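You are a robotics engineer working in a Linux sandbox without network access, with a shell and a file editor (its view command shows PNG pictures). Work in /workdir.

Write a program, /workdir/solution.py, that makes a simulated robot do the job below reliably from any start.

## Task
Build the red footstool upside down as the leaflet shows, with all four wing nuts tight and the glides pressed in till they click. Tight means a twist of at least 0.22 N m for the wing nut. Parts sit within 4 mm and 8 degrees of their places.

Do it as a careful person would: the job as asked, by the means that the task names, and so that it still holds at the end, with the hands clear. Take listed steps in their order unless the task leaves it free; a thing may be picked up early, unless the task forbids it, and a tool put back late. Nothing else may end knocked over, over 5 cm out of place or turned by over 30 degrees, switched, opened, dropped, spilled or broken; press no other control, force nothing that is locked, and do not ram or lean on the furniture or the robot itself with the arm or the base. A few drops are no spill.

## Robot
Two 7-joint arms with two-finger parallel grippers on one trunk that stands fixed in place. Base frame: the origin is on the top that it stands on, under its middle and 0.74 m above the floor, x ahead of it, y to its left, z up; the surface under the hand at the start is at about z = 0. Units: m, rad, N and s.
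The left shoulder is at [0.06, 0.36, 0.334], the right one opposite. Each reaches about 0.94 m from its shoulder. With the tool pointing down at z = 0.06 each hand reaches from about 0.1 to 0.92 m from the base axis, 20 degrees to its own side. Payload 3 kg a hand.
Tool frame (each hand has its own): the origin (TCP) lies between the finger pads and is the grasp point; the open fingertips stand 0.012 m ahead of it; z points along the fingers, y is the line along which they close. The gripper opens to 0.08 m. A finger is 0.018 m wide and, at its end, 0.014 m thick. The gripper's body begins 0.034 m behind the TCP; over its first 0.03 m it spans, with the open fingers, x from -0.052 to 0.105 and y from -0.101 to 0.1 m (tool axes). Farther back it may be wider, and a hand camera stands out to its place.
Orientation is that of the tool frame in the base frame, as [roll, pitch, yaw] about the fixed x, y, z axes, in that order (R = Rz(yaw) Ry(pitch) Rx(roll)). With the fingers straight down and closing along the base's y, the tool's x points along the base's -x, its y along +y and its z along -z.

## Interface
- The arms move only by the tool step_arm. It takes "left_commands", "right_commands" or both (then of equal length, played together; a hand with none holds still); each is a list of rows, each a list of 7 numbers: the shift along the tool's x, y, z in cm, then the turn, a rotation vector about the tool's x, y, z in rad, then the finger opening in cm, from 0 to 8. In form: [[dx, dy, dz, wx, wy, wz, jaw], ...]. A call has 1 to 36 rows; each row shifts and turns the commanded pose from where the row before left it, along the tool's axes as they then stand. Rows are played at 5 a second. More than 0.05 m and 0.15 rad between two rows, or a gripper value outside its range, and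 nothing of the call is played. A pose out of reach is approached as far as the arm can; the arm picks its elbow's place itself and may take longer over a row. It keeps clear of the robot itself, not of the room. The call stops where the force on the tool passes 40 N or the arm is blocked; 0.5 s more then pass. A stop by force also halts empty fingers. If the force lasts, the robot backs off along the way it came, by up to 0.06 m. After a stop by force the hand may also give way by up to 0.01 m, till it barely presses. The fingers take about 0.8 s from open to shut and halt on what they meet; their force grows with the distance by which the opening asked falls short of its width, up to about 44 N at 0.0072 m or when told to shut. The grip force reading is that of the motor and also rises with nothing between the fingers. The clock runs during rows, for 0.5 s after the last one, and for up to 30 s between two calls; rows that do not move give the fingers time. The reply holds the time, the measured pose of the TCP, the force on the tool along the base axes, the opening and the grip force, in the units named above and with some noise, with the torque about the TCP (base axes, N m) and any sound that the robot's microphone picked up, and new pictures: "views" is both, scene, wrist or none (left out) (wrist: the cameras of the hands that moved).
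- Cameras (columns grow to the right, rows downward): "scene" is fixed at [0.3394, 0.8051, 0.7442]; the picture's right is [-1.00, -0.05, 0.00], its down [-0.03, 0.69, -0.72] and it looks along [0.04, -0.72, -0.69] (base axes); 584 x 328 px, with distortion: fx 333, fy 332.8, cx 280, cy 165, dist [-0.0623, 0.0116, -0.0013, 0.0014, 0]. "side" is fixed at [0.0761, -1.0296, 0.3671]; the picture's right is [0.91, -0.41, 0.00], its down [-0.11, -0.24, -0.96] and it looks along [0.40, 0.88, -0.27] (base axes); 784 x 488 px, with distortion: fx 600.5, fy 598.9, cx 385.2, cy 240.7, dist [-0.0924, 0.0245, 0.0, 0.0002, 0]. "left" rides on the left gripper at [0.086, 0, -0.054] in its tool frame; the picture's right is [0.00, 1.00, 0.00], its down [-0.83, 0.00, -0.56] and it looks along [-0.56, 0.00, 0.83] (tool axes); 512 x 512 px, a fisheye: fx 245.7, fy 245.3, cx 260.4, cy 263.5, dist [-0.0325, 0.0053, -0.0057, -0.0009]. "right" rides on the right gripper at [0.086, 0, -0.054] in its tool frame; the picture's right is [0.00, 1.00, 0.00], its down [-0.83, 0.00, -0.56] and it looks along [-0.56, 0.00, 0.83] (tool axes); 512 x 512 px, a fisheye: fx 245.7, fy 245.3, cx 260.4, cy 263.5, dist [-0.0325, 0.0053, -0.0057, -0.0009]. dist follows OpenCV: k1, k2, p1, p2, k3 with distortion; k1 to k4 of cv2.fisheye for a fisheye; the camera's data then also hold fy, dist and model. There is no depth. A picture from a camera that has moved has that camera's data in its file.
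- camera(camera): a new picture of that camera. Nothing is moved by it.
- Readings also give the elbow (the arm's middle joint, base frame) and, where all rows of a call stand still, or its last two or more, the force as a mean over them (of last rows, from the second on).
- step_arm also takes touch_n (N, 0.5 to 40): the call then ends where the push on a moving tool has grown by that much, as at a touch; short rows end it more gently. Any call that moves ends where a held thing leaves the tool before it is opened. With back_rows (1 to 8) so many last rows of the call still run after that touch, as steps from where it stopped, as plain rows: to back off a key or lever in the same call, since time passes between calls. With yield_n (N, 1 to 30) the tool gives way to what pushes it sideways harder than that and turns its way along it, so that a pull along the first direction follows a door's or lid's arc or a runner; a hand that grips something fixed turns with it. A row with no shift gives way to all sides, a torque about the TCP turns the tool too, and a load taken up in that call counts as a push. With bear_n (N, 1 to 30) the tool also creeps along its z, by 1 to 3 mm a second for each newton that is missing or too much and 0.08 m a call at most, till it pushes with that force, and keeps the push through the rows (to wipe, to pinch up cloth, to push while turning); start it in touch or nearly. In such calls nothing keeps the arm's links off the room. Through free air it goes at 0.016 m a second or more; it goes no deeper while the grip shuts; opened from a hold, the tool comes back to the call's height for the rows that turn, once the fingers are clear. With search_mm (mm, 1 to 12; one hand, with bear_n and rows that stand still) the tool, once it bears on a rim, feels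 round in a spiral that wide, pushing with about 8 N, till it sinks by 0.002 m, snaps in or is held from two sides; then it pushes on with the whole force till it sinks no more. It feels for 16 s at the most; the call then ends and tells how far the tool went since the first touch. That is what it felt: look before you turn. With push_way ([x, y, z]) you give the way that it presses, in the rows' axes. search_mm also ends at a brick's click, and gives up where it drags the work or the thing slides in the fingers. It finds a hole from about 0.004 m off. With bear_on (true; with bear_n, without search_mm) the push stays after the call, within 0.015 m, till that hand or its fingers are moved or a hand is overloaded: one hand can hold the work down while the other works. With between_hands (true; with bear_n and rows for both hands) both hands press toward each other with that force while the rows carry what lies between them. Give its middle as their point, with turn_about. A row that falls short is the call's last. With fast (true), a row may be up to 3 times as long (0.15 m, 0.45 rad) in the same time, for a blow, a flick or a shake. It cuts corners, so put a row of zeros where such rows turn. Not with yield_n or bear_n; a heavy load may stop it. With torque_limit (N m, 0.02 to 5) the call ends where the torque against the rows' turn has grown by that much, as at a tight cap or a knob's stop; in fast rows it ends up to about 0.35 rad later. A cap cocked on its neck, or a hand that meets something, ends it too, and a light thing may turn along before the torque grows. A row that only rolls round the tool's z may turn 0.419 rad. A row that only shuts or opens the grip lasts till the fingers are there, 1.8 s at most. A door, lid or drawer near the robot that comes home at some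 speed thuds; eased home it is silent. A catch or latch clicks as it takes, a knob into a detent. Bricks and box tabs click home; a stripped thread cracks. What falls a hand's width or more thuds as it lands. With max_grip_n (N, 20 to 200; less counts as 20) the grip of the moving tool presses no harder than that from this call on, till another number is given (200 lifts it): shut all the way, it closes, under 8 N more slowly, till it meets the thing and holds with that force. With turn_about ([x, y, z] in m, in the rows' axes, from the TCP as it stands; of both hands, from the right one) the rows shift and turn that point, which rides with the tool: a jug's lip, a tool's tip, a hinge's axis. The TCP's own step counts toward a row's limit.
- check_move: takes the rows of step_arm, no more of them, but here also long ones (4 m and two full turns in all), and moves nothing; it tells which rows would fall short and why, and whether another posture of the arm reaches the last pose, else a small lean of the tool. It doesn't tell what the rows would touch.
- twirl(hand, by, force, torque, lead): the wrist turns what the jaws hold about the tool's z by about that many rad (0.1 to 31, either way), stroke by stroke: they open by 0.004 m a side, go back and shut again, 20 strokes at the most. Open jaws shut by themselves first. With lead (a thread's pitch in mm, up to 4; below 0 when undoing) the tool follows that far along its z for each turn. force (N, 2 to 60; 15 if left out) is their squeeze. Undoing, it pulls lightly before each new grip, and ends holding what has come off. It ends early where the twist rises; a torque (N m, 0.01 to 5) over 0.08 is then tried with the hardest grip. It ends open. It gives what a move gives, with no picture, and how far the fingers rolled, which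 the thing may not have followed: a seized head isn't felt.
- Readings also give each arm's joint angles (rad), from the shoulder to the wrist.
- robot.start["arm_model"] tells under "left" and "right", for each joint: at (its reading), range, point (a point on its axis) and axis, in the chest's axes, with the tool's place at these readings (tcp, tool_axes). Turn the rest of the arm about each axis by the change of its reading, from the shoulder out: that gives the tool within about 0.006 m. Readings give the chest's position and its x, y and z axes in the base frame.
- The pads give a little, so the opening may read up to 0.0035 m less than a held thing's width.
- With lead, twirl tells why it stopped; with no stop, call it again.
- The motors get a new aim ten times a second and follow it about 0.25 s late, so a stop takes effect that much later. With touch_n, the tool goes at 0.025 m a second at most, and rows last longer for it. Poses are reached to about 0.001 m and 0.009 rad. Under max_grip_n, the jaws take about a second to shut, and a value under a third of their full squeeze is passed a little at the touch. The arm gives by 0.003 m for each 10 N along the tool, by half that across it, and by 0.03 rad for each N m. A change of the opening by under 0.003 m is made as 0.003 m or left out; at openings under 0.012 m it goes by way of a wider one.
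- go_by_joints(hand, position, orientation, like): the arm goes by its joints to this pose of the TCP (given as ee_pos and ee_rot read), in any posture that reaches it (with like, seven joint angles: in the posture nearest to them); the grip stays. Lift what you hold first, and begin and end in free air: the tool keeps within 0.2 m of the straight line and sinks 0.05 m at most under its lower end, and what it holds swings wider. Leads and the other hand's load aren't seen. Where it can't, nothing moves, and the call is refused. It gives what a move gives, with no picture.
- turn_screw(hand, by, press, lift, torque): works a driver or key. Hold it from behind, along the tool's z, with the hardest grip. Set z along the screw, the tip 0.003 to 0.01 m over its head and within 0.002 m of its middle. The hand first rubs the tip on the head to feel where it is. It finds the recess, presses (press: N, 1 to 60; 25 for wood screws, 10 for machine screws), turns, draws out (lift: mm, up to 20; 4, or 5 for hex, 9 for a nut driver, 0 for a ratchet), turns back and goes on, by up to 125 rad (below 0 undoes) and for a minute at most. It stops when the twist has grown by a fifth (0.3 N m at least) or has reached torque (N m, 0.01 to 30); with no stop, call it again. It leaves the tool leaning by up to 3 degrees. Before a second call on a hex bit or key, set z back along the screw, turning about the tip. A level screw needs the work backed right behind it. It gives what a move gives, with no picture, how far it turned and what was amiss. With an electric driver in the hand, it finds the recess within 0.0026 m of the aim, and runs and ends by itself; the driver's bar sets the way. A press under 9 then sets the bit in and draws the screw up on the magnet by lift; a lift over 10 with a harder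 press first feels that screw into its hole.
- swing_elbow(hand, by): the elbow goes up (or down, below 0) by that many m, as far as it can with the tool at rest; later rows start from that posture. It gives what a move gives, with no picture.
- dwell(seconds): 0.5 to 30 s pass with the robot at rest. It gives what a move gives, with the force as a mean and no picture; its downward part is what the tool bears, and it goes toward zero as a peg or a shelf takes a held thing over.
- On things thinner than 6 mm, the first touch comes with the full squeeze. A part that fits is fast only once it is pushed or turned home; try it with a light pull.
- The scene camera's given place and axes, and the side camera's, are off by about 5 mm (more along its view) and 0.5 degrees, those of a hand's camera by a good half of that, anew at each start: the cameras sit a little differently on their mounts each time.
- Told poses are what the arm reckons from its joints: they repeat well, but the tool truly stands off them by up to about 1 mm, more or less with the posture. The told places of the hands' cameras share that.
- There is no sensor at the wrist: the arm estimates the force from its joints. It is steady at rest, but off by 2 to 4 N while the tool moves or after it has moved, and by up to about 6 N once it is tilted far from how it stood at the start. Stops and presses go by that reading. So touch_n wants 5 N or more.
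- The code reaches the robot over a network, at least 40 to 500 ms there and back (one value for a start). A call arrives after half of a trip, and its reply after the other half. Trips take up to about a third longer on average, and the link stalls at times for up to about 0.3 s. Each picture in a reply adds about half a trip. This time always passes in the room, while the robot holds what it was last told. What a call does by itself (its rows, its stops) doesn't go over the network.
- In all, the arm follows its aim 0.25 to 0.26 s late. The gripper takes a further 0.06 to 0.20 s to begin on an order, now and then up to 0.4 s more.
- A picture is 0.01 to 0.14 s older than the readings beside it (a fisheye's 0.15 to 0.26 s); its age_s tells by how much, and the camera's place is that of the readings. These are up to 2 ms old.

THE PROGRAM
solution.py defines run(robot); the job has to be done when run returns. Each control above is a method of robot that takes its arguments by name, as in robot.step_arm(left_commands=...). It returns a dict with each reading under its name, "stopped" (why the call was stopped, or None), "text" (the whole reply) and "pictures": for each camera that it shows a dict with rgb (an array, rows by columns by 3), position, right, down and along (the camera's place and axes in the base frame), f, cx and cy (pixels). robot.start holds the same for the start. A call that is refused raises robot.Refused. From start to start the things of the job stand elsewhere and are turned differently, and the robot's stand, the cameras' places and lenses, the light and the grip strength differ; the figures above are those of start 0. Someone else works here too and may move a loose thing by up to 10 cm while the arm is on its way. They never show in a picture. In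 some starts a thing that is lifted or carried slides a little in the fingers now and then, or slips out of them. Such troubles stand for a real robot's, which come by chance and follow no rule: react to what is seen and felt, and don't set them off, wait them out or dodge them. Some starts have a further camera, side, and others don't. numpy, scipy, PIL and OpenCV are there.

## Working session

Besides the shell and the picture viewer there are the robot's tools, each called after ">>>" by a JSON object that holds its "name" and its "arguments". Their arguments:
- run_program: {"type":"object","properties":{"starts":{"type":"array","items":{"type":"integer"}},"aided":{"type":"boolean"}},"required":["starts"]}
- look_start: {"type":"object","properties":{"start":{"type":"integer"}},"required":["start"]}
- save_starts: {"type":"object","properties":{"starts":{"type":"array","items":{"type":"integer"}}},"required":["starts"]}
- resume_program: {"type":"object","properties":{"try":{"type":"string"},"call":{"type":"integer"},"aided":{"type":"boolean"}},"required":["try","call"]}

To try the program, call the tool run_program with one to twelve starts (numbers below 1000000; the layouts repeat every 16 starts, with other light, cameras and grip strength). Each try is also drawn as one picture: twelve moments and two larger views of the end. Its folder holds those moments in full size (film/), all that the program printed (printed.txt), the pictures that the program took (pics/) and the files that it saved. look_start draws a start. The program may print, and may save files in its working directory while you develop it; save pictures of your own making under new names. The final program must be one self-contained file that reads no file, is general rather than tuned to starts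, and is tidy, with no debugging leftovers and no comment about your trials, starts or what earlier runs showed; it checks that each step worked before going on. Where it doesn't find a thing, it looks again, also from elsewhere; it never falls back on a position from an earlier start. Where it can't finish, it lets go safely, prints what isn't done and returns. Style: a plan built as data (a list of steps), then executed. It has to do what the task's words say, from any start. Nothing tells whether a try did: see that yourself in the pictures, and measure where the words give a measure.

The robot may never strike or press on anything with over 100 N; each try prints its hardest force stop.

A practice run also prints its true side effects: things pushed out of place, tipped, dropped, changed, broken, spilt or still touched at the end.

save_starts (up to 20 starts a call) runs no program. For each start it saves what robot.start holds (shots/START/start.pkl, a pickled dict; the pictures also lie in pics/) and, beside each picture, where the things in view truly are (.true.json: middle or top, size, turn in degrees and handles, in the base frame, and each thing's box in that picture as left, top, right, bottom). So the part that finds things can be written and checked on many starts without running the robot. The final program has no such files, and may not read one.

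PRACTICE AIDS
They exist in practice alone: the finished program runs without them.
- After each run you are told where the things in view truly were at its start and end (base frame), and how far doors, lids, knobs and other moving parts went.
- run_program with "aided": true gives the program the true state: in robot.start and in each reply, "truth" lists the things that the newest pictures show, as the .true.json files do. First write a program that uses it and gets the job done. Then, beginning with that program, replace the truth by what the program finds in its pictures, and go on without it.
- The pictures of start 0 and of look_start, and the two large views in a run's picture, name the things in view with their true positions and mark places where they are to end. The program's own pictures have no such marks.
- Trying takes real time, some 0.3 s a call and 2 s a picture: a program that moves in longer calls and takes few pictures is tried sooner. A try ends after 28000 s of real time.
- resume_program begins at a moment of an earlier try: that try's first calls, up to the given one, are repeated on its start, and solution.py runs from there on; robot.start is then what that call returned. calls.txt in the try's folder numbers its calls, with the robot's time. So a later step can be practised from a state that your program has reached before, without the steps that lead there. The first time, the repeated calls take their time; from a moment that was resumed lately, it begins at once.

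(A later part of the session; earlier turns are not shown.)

```bash
cd /workdir && ls && wc -l src/*.py && cat build.sh && cat src/00_head.py src/10_kin.py src/20_shapes.py src/25_parts.py
```

```text
__pycache__
build.sh
data
dev
log.txt
pics
runs
shots
solution.py
src
src_old_0920
src_old_1010
src_old_1030
start0
    84 src/00_head.py
    97 src/10_kin.py
   234 src/20_shapes.py
   115 src/25_parts.py
   165 src/30_room.py
   279 src/40_view.py
   236 src/45_find.py
   126 src/50_arm.py
   184 src/60_plan.py
   192 src/70_shop.py
    30 src/75_seats.py
   260 src/80_job.py
   179 src/85_nuts.py
    50 src/90_plan.py
  2231 total
#!/bin/bash
# build.sh [tail.py] : concatenates src/*.py (+ harness + tail) into solution.py ; lib.py is the same without tail
cd /workdir; cat src/*.py > dev/lib.py
if [ -n "$1" ]; then cat dev/lib.py dev/harness.py "$@" > solution.py; else cp dev/lib.py solution.py; fi
python3 -m py_compile solution.py
"""Builds the red footstool upside down, as its leaflet shows."""
import copy
import itertools
import re
from dataclasses import dataclass, field
from typing import NamedTuple

import cv2
import numpy as np
from scipy import ndimage
from scipy.spatial import cKDTree
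from scipy.spatial.transform import Rotation

cv2.setNumThreads(1)
X, Y, Z = np.eye(3)
MM, DEG = 0.001, np.pi / 180
HANDS = ('left', 'right')


# ---------------------------------------------------------------- poses (4 x 4 matrices)

def pose(place=(0, 0, 0), turn=(0, 0, 0)):
    """The pose with this place and this rotation vector."""
    T = np.eye(4)
    T[:3, :3] = cv2.Rodrigues(np.array(turn, float))[0]
    T[:3, 3] = place
    return T


def turned(axis, angle):
    return pose(turn=axis * angle)


def raised(T, height):
    return pose(Z * height) @ T


def inv(T):
    out = np.zeros_like(T)
    out[..., :3, :3] = np.swapaxes(T[..., :3, :3], -1, -2)
    out[..., :3, 3] = -np.einsum('...ji,...j->...i', T[..., :3, :3], T[..., :3, 3])
    out[..., 3, 3] = 1
    return out


def apply(T, points):
    return np.asarray(points) @ np.swapaxes(T[..., :3, :3], -1, -2) + (T[:3, 3] if T.ndim == 2 else T[..., None, :3, 3])


def rotvec(R):
    return Rotation.from_matrix(R[..., :3, :3]).as_rotvec()


def norm(v):
    return np.sqrt(np.einsum('...i,...i', v, v))


def unit(v):
    return v / np.maximum(norm(v), 1e-12)[..., None]


def gap(A, B):
    """Distance and angle between two poses."""
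    return norm(A[:3, 3] - B[:3, 3]), norm(rotvec(inv(A) @ B))


def between(A, B, share):
    """The pose at this share of the straight way from A to B."""
    T = A @ pose(turn=rotvec(inv(A) @ B) * share)
    T[:3, 3] = A[:3, 3] + share * (B[:3, 3] - A[:3, 3])
    return T


def yaw_of(T):
    return np.arctan2(T[1, 0], T[0, 0])


def wrap(angle, period=2 * np.pi):
    return (angle + period / 2) % period - period / 2


def hand_down(place, yaw=0.0, pitch=0.0):
    """A tool pose with the fingers down; pitch lifts the camera, and at yaw 0 the camera is on the robot's side."""
    return pose(place, Z * yaw) @ turned(Y, np.pi) @ turned(Y, pitch)


# ---------------------------------------------------------------- the arms' kinematics

UPPER, FORE, KINK, WRIST, FLANGE = 0.316, 0.384, 0.0825, 0.088, 0.207
LINKS = [pose((a, 0, 0), X * alpha * np.pi / 2) @ pose((0, 0, d)) for a, d, alpha in
         [(0, 0, 0), (0, 0, -1), (0, UPPER, 1), (KINK, 0, 1), (-KINK, FORE, -1), (0, 0, 1), (WRIST, 0, 1)]]
ARM_BALLS = [  # link, centre in its frame, radius
    (0, (0, -0.07, 0), 0.06), (0, (0, 0, -0.07), 0.06), (1, (0, 0, 0.07), 0.06), (1, (0, 0, 0), 0.06),
    (1, (0, -0.07, 0.02), 0.06), (1, (0, -0.13, 0), 0.06), (1, (0, -0.19, 0), 0.06), (2, (0, 0, -0.07), 0.06),
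    (2, (0.04, 0.03, -0.03), 0.06), (2, (0.0825, 0.055, 0), 0.057), (3, (0, 0, 0), 0.057), (3, (0, 0, 0.055), 0.057),
    (3, (-0.05, 0.04, 0.03), 0.06), (3, (-0.0825, 0.09, 0), 0.06), (4, (0, 0, -0.23), 0.058),
    (4, (0, 0.04, -0.18), 0.05), (4, (0, 0.075, -0.13), 0.04), (4, (0, 0.085, -0.07), 0.04),
    (4, (0, 0.08, 0), 0.052), (4, (0, 0.03, 0), 0.052), (5, (0, 0, 0.005), 0.05), (5, (0.045, 0, 0), 0.05),
    (5, (0.088, 0.035, 0), 0.048), (5, (0.088, -0.015, 0), 0.048), (6, (0, 0, 0.07), 0.047),
    (6, (0.045, 0.045, 0.082), 0.028)]
BALL_LINK, BALL_CENTRE, BALL_RADIUS = (np.array(column) for column in zip(*ARM_BALLS))


def spin(angles):
    """Poses turned about z by these angles."""
    T = np.zeros(np.shape(angles) + (4, 4))
    T[..., 0, 0] = T[..., 1, 1] = np.cos(angles)
    T[..., 1, 0] = np.sin(angles)
    T[..., 0, 1] = -T[..., 1, 0]
    T[..., 2, 2] = T[..., 3, 3] = 1
    return T


class Chain:
    """One arm's joints, in the angles that the robot reads."""

    def __init__(self, start, hand):
        model, side = start['arm_model'][hand], 1 if hand == 'right' else -1
        self.low, self.high = np.array(model['range']).T
        self.shoulder = np.array(start['chest position']) + model['point'][0]
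        self.sign = np.array([side, 1, side, -1, side, -1, side])
        self.zero = np.array([0, 0, 0, 0, 0, np.pi, side * np.pi / 4])
        self.tool = pose((0, 0, FLANGE), -Z * (np.pi + side * np.pi / 4))

    def frames(self, q):
        """The frames of the seven links and of the tool, for any array of postures."""
        turns, T, out = spin(q * self.sign + self.zero), pose(self.shoulder), []
        for k in range(7):
            T = T @ LINKS[k] @ turns[..., k, :, :]
            out.append(T)
        return np.stack(out + [T @ self.tool], -3)

    def balls(self, frames):
        links = frames[..., BALL_LINK, :, :]
        return np.einsum('...ij,...j->...i', links[..., :3, :3], BALL_CENTRE) + links[..., :3, 3]

    def apart(self, a, b):
        """How far the links stand apart in two postures."""
        return norm(self.balls(self.frames(a)) - self.balls(self.frames(b)))[..., BALL_LINK > 1].max()

    def slack(self, q):
        """How far postures stay inside the joints' ranges."""
        return np.minimum(q - self.low, self.high - q).min(-1)

    def postures(self, T, count=72):
        """The postures that reach a tool pose, sampled along the last joint."""
        q7 = np.linspace(self.low[6], self.high[6], count) * self.sign[6] + self.zero[6]
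        sixth = T @ inv(self.tool) @ spin(-q7) @ inv(LINKS[6])
        v = np.einsum('nji,nj->ni', sixth[:, :3, :3], self.shoulder - sixth[:, :3, 3])
        a, b = np.hypot(UPPER, KINK), np.hypot(FORE, KINK)
        with np.errstate(invalid='ignore'):
            q4 = np.arccos((a * a + b * b - norm(v) ** 2) / (2 * a * b)) - np.arctan(KINK / UPPER) \
                - np.arctan(KINK / FORE) - np.pi
            u = inv(LINKS[2] @ LINKS[3] @ spin(q4) @ LINKS[4])[:, :3, 3]
            spread = np.arcsin(u[:, 2] / np.hypot(v[:, 0], v[:, 1]))
        out = []
        for q6 in (spread, np.pi - spread) - np.arctan2(v[:, 1], v[:, 0]):
            w = np.einsum('nij,nj->ni', (LINKS[5] @ spin(q6))[:, :3, :3], v)
            q5 = np.arctan2(u[:, 1], u[:, 0]) - np.arctan2(w[:, 1], w[:, 0])
            R = sixth @ inv(LINKS[3] @ spin(q4) @ LINKS[4] @ spin(q5) @ LINKS[5] @ spin(q6))
            for s in (1, -1):
                out.append(np.stack([np.arctan2(s * R[:, 1, 2], s * R[:, 0, 2]), s * np.arccos(R[:, 2, 2].clip(-1, 1)),
                                     np.arctan2(s * R[:, 2, 1], -s * R[:, 2, 0]), q4, q5, q6, q7], 1))
        middle = (self.low + self.high) / 2
        q = middle + wrap((np.concatenate(out) - self.zero) * self.sign - middle)
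        return q[self.slack(q) > 0]

    def follow(self, q, poses):
        """The postures through which the arm follows these tool poses, and by how much it misses them."""
        q, out, miss = np.array(q, float), [], 0
        for T in poses:
            for _ in range(3):
                F = self.frames(q)
                axes, tool = F[..., :7, :3, 2] * self.sign[:, None], F[..., 7, :, :]
                J = np.concatenate([np.cross(axes, tool[..., None, :3, 3] - F[..., :7, :3, 3]), axes * 0.3], -1)
                error = np.concatenate([T[:3, 3] - tool[..., :3, 3], rotvec(T @ inv(tool)) * 0.3], -1)
                step = J @ np.linalg.solve(np.swapaxes(J, -1, -2) @ J + 1e-5 * np.eye(6), error[..., None])
                q = q + step[..., 0].clip(-0.3, 0.3)
            out.append(q)
            miss = np.maximum(miss, norm(error))
        return np.stack(out, -2), miss


# ---------------------------------------------------------------- shapes

class Solids:
    """A union of boxes and cylinders, each given as (pose, half sizes, is a cylinder along its z)."""

    def __init__(self, pieces):
        self.pieces = list(pieces)
        self.frames = np.array([p[0] for p in self.pieces]).reshape(-1, 4, 4)
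        self.half = np.array([p[1] for p in self.pieces]).reshape(-1, 3)
        self.round = np.array([p[2] for p in self.pieces], bool)
        self.into = inv(self.frames)
        signs = np.array(list(itertools.product((-1, 1), repeat=3)))
        self.corners = apply(self.frames, signs * self.half[:, None]).reshape(-1, 3)
< truncated lines 264-307 >
... [np.linspace(-h, h, int(np.ceil(2 * h / step)) + 1) for h in half]
            faces = [(k, s) for k in ((2,) if is_round else (0, 1, 2)) for s in (-1, 1)]
            for k, s in faces:
                p = np.stack(np.meshgrid(*line[:k], [s * half[k]], *line[k + 1:]), -1).reshape(-1, 3)
                p = p[norm(p[:, :2]) < half[0]] if is_round else p
                points.append(apply(frame, p))
                normals.append(np.tile(s * frame[:3, k], (len(p), 1)))
            if is_round:
                out = np.repeat(ring(max(8, int(2 * np.pi * half[0] / step) + 1)), len(line[2]), 0)
                points.append(apply(frame, out * half[0] + np.resize(line[2], len(out))[:, None] * Z))
                normals.append(out @ frame[:3, :3].T)
        points, normals = np.concatenate(points), np.concatenate(normals)
        outside = self.distance(points + normals * 1e-4) > 0
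        return points[outside], normals[outside]


def ring(count):
    angles = np.arange(count) * 2 * np.pi / count
    return np.stack([np.cos(angles), np.sin(angles), 0 * angles], 1)


def box(x, y, z, frame=np.eye(4)):
    """A box from its spans in mm; a single number stands for a width about the middle."""
    spans = np.array([s if np.ndim(s) else (-s / 2, s / 2) for s in (x, y, z)]) * MM
    return frame @ pose(spans.mean(1)), np.abs(spans[:, 1] - spans[:, 0]) / 2, False


def rod(diameter, z, frame=np.eye(4)):
    return box(diameter, diameter, z, frame)[:2] + (True,)


def at(x=0.0, y=0.0, z=0.0):
    return pose(np.array([x, y, z]) * MM)


class Edge(NamedTuple):
    """A sample of an edge: the normals of the faces that meet there, the way out, and the colour on its inner side."""
    point: np.ndarray
    way: np.ndarray
    face: np.ndarray
    flank: np.ndarray
    out: np.ndarray
    colour: str = 'own'


class Girth(NamedTuple):
    """A sample of a round stretch, whose outline depends on where it is seen from."""
    point: np.ndarray
    axis: np.ndarray
    radius: float
    slope: float
    colour: str


def line(a, b, face, flank, step=4.0, least=2):
    """Samples along an edge given in mm."""
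    a, b = np.array(a, float), np.array(b, float)
    count = max(least, round(norm(b - a) / step))
    return [Edge((a + (b - a) * (k + 1) / (count + 1)) * MM, unit(b - a), face, flank, face + flank) for k in range(count)]


def outline(corners, z, face=Z, step=4.0, least=2, closed=True):
    """The edges round a level face, its corners given anticlockwise."""
    corners = [np.array([*c, z], float) for c in corners]
    return [e for a, b in zip(corners, corners[1:] + corners[:closed])
            for e in line(a, b, face, unit(np.cross(b - a, Z)), step, least)]


def uprights(corners, low, high, which=range(4)):
    """The upright edges of a prism at these of its corners."""
    corners = np.array([(*c, 0) for c in corners], float)
    flanks = unit(np.cross(np.roll(corners, -1, 0) - corners, Z))
    return [e for k in which for e in line(corners[k] + low * Z, corners[k] + high * Z, flanks[k - 1], flanks[k])]


def rectangle(width, depth, x=0.0, y=0.0):
    return [(x + i * width / 2, y + j * depth / 2) for i, j in ((1, 1), (-1, 1), (-1, -1), (1, -1))]


def circle(diameter, z, face=Z, x=0.0, y=0.0, count=16):
    return [Edge((out * diameter / 2 + (x, y, z)) * MM, np.cross(Z, out), face, out, face + out) for out in ring(count)]


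def marking(edges, colour, side=1):
    """These edges as the rim of a hole or a patch of this colour in their first face."""
    return [e._replace(flank=e.face, out=side * e.flank, colour=colour) for e in edges]


def carried(edges, T):
    return [Edge(apply(T, e.point), *(T[:3, :3] @ v for v in e[1:5]), e.colour) for e in edges]


def turning(start, end, frame=np.eye(4), step=4.0, colour='own'):
    """Samples of a cone along the frame's z, from one (height, diameter) in mm to another."""
    (z0, d0), (z1, d1), count = start, end, max(1, round((end[0] - start[0]) / step))
    return [Girth(apply(frame, Z * (z0 + s * (z1 - z0)) * MM), frame[:3, 2], (d0 + s * (d1 - d0)) * MM / 2,
                  (d1 - d0) / (z1 - z0) / 2, colour) for s in (np.arange(count) + 0.5) / count]


def chamfered(diameter, z, slopes, colour, count):
    """A round edge between two faces whose normals rise by these angles."""
    out = []
    for way in ring(count):
        face, flank = (way * np.cos(a * DEG) + Z * np.sin(a * DEG) for a in slopes)
        out.append(Edge((way * diameter / 2 + Z * z) * MM, np.cross(Z, way), face, flank, face + flank, colour))
    return out


class Shape:
    """A kind of thing: its solids for collisions, and its edges and round stretches for the cameras."""

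    def __init__(self, name, colour, pieces, edges=(), girths=(), step=0.004):
        self.name, self.colour, self.solids = name, colour, Solids(pieces)
        self.edges, self.girths = Edge(*map(np.array, zip(*edges))) if edges else None, None
        if girths:
            self.girths = Girth(*map(np.array, zip(*girths)))
        self.cloud, self.normals = self.solids.surface(step)
        self.middle = (self.cloud.min(0) + self.cloud.max(0)) / 2
        self.radius = norm(self.cloud - self.middle).max()

    def lines(self, eye):
        """The edges that face the eye: points, directions, ways out, whether on the outline, and inner colours."""
        e, g = self.edges, self.girths
        facing = np.stack([(unit(eye - e.point) * n).sum(1) for n in (e.face, e.flank)])
        rim = facing.min(0) < 0
        colour = np.where(rim | (e.colour != 'own'), e.colour, 'any')
        parts = [[a[facing.max(0) > 0.08] for a in (e.point, e.way, e.out, rim, colour)]]
        if g is not None:
            above = ((eye - g.point) * g.axis).sum(1)
            aside = eye - g.point - above[:, None] * g.axis
            cos = ((g.radius + g.slope * above) / np.maximum(norm(aside), 1e-9)).clip(-1, 1)[:, None]
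            for side in (-1, 1):
                out = unit(aside) * cos + side * np.cross(g.axis, unit(aside)) * np.sqrt(1 - cos ** 2)
                columns = g.point + out * g.radius[:, None], unit(g.axis + out * g.slope[:, None]), out, above < 9, g.colour
                parts.append([a[np.abs(cos[:, 0]) < 0.9] for a in columns])
        return [np.concatenate(column) for column in zip(*parts)]


class Assembly:
    """Several bodies as one shape for the cameras, in the frame of the first."""

    def __init__(self, bodies):
        self.members = [(body.shape, inv(bodies[0].T) @ body.T) for body in bodies]
        self.middle = bodies[0].shape.middle
        self.solids = Solids(piece for shape, T in self.members for piece in shape.solids.moved(T).pieces)

    def lines(self, eye):
        parts = []
        for shape, T in self.members:
            point, way, out, rim, colour = shape.lines(apply(inv(T), eye))
            parts.append([apply(T, point), way @ T[:3, :3].T, out @ T[:3, :3].T, rim, np.where(colour == 'own', shape.colour, colour)])
        return [np.concatenate(column) for column in zip(*parts)]


@dataclass(eq=False)
class Body:
    shape: Shape
    T: np.ndarray
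    score: float = 0.0

    @property
    def middle(self):
        return apply(self.T, self.shape.middle)


def hand_solids(opening, shut=None):
    """The gripper with its camera, in the tool frame; with shut, also what the fingers sweep as they close that far."""
    inner, outer = (opening if shut is None else shut) / MM / 2, opening / MM / 2
    camera = at(91, 0, -63) @ turned(Y, -34 * DEG)
    pieces = [box(47, 206, (-108, -34)), box(64, 120, (-108, -62)), box((-53, -20), 30, (-78, -41)),
              box(28, 28, 25, camera), box(60, 12, 10, at(55, 0, -82) @ turned(Y, -22 * DEG)), rod(90, (-160, -104))]
    for s in (-1, 1):
        pieces += [box(18, (s * inner, s * (outer + 14.5)), (-2, 12)),
                   box(20, (s * inner, s * (outer + 20)), (-15, -2)),
                   box(22, (s * inner, s * (outer + 27)), (-36, -15))]
    return Solids(pieces)


# ---------------------------------------------------------------- the parts (mm, z up from the foot, as they are built in)

FELT, FELT_X, FELT_Y, FELT_RIM = 67.2, 275.0, 205.0, 67.4
CORD, CORD_X, CORD_Y, CORD_Z = 8.0, 140.65, 105.7, 65.0
SOCKET_X, SOCKET_Y, SOCKET = 110.0, 75.0, 21.7
STUD, STUD_X, STUD_Y, LOW_STUD, HIGH_STUD = 5.2, 58.0, 40.0, 126.0, 138.0
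TENON, TENON_TOP, BLOCK, BLOCK_TOP, LEG_TOP = 20.0, 13.5, 44.0, 62.5, 178.0
SLOT, SLOT_FOOT, SLOT_DEPTH = 9.5, 21.0, 8.0
SHAFT_LOW, SHAFT_HIGH, BEAD, BORE = 28.5, 21.5, 24.3, 5.5
RAIL, RAIL_TOP, TONGUE, TONGUE_FOOT, TONGUE_LENGTH = 16.0, 47.6, 7.4, 10.0, 6.7
NOTCH, NOTCH_FOOT = 26.6, 35.3
CLEAT, CLEAT_TOP, CLEAT_HOLE = 24.0, 11.8, 7.4
HUB_LOW, HUB_HIGH, HUB_TOP, NUT_HOLE, WING, WINGS = 14.0, 12.0, 11.0, 6.0, 3.5, 35.0
STEM, STEM_TOP, CAP, CAP_TOP, SOLE, GLIDE_TOP = 4.0, 11.1, 23.6, 19.2, 17.6, 21.8
PLATE_SIDE, PLATE_TOP, PLATE_PITCH, PLATE_HOLE = 149.5, 20.5, 39.0, 22.8
BAR_LENGTH, BAR_WIDTH, BAR_TOP, BAR_PITCH = 200.0, 36.0, 18.0, 53.5
CORNERS = list(itertools.product((1, -1), repeat=2))
STUDS = [(STUD_X, 0, LOW_STUD), (-STUD_X, 0, LOW_STUD), (0, STUD_Y, HIGH_STUD), (0, -STUD_Y, HIGH_STUD)]


def make_top():
    edges = [e for e in marking(outline(rectangle(FELT_X, FELT_Y), FELT_RIM, step=8), 'red', -1)
             if abs(e.point[0]) < 0.125 or abs(e.point[1]) < 0.09]
    for i, j in CORNERS:
        edges += marking(outline(rectangle(SOCKET, SOCKET, i * SOCKET_X, j * SOCKET_Y), FELT, step=3), 'wood')
    pieces, girths = [box(286, 216, (0, FELT))], []
    for x, y, z in STUDS:
        pieces.append(rod(STUD, (FELT, z), at(x, y)))
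        girths += turning((FELT + 4, STUD), (z - 2, STUD), at(x, y), colour='any')
    for s in (-1, 1):
        for frame, end in ((at(s * CORD_X, 0, CORD_Z) @ turned(X, np.pi / 2), CORD_Y),
                           (at(0, s * CORD_Y, CORD_Z) @ turned(Y, np.pi / 2), CORD_X)):
            girths += turning((15 - end, CORD), (end - 15, CORD), frame, step=8)
    return Shape('top', 'red', pieces, edges, girths)


def make_leg():
    b, s, d = BLOCK / 2, SLOT / 2, BLOCK / 2 - SLOT_DEPTH
    slotted = [(b, b), (s, b), (s, d), (-s, d), (-s, b), (-b, b), (-b, -b), (b, -b), (b, -s), (d, -s), (d, s), (b, s)]
    edges = outline(rectangle(TENON, TENON), 0, -Z) + outline(slotted, BLOCK_TOP) + outline(rectangle(BLOCK, BLOCK), TENON_TOP, -Z)
    edges += uprights(rectangle(TENON, TENON), 0, TENON_TOP) + uprights(rectangle(BLOCK, BLOCK), TENON_TOP, BLOCK_TOP)
    for side, (face, across) in itertools.product((-1, 1), ((X, Y), (Y, X))):
        foot = face * b + across * side * s
        edges += marking(line(foot + Z * SLOT_FOOT, foot + Z * BLOCK_TOP, face, across * side), 'dark')
    edges += circle(BEAD, LEG_TOP) + marking(circle(BORE, LEG_TOP, count=10), 'dark')
    tall = (TENON_TOP, BLOCK_TOP)
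    pieces = [box(TENON, TENON, (0, TENON_TOP)), box((-b, d), (-b, d), tall), box(BLOCK, BLOCK, (TENON_TOP, SLOT_FOOT)),
              box((s, b), (s, b), tall), box((-b, -s), (d, b), tall), box((d, b), (-b, -s), tall),
              rod(SHAFT_LOW, (BLOCK_TOP, 100)), rod(SHAFT_LOW * 0.6 + SHAFT_HIGH * 0.4, (100, 135)), rod(BEAD, (135, LEG_TOP))]
    return Shape('leg', 'wood', pieces, edges, turning((85, SHAFT_LOW), (165, SHAFT_HIGH)))


def make_rail(name, length, notch):
    end, n = length / 2 - TONGUE_LENGTH, notch / 2
    edges = outline(rectangle(2 * end, RAIL), 0, -Z) + uprights(rectangle(2 * end, RAIL), 0, RAIL_TOP)
    pieces = [box(2 * end, RAIL, (0, NOTCH_FOOT))]
    for half in (np.eye(4), turned(Z, np.pi)):
        rim = [(n, -RAIL / 2), (end, -RAIL / 2), (end, -TONGUE / 2), (length / 2, -TONGUE / 2)]
        rim += [(x, -y) for x, y in rim[::-1]]
        part = [e for e in outline(rim, RAIL_TOP) if notch or e.point[0] > 1e-6] + uprights(rim, TONGUE_FOOT, RAIL_TOP, (3, 4))
        part += [e for e in outline(rectangle(length, TONGUE), TONGUE_FOOT, -Z) if e.point[0] > end * MM]
        if notch:
            part += uprights(rim, NOTCH_FOOT, RAIL_TOP, (0, 7)) + line((-n, RAIL / 2, NOTCH_FOOT), (n, RAIL / 2, NOTCH_FOOT), Z, Y)
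        edges += carried(part, half)
        pieces += [box((n, end), RAIL, (0, RAIL_TOP), half), box((end, length / 2), TONGUE, (TONGUE_FOOT, RAIL_TOP), half)]
    return Shape(name, 'wood', pieces, edges)


def make_board(name, length, width, height, holes):
    corners = rectangle(length, width)
    edges = outline(corners, height, step=6) + outline(corners, 0, -Z, step=6) + uprights(corners, 0, height)
    return Shape(name, 'wood', [box(length, width, (0, height))], edges + marking(holes, 'dark'))


def make_cleat(name, length, pitch):
    holes = [e for x in (-pitch, pitch) for z, face in ((CLEAT_TOP, Z), (0, -Z)) for e in circle(CLEAT_HOLE, z, face, x, count=12)]
    return make_board(name, length, CLEAT, CLEAT_TOP, holes)


def make_nut():
    upright = at(0, 0, 0) @ turned(X, np.pi / 2)
    edges = circle(HUB_LOW, 0, -Z, count=12) + circle(HUB_HIGH, HUB_TOP, count=12) + marking(circle(NUT_HOLE, HUB_TOP, count=10), 'dark')
    pieces = [rod((HUB_LOW + HUB_HIGH) / 2, (0, HUB_TOP))]
    wing = [(6.5, 3), (14, 8), (17.5, 14.5), (16.5, 19.5), (13, 21), (9.5, 19), (5.5, 11)]
    for half in (np.eye(4), turned(Z, np.pi)):
        for s in (-1, 1):
            edges += carried(outline(wing, s * WING / 2, s * Z, step=3, least=1, closed=False), half @ upright)
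        pieces += [box(16, WING, 9.5, half @ at(10.5, 0, 12.5) @ turned(Y, -55 * DEG))]
    return Shape('wing nut', 'brass', pieces, edges, turning((0, HUB_LOW), (HUB_TOP, HUB_HIGH), step=3), step=0.002)


def make_glide():
    edges = chamfered(CAP, STEM_TOP, (-90, 0), 'pale', 28) + chamfered(CAP, CAP_TOP, (0, 48), 'pale', 28) \
        + chamfered(SOLE, GLIDE_TOP, (48, 90), 'any', 20)
    pieces = [rod(STEM, (0, STEM_TOP)), rod(CAP, (STEM_TOP, CAP_TOP)), rod(SOLE, (STEM_TOP, GLIDE_TOP))]
    girths = turning((2, STEM), (STEM_TOP, STEM), step=2.5, colour='any') + turning((STEM_TOP, CAP), (CAP_TOP, CAP), step=2.5, colour='pale')
    return Shape('glide', 'white', pieces, edges, girths, step=0.002)


def make_leaflet():
    slope = turned(Y, -60 * DEG)
    pieces = [box((0, 305), 420, (-3, 0), slope), box((0, 268), 420, (0, 3), at(195) @ turned(Y, -99 * DEG))]
    return Shape('leaflet', 'white', pieces, carried(outline(rectangle(305, 420, 152.5), 0, step=12), slope), step=0.008)


LEAFLET = make_leaflet()
TOP, LEG, NUT, GLIDE = make_top(), make_leg(), make_nut(), make_glide()
LONG_RAIL, NOTCHED_RAIL = make_rail('long rail', 187, 0), make_rail('notched rail', 117, NOTCH)
LONG_CLEAT, SHORT_CLEAT = make_cleat('long cleat', 236, STUD_X), make_cleat('short cleat', 166, STUD_Y)
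PLATE = make_board('holder plate', PLATE_SIDE, PLATE_SIDE, PLATE_TOP, [
    e for i, j in CORNERS for e in outline(rectangle(PLATE_HOLE, PLATE_HOLE, i * PLATE_PITCH, j * PLATE_PITCH), PLATE_TOP)])
BAR = make_board('holder bar', BAR_LENGTH, BAR_WIDTH, BAR_TOP, [
    e for k in range(4) for e in circle(8, BAR_TOP, Z, (k - 1.5) * BAR_PITCH, count=8)])
```

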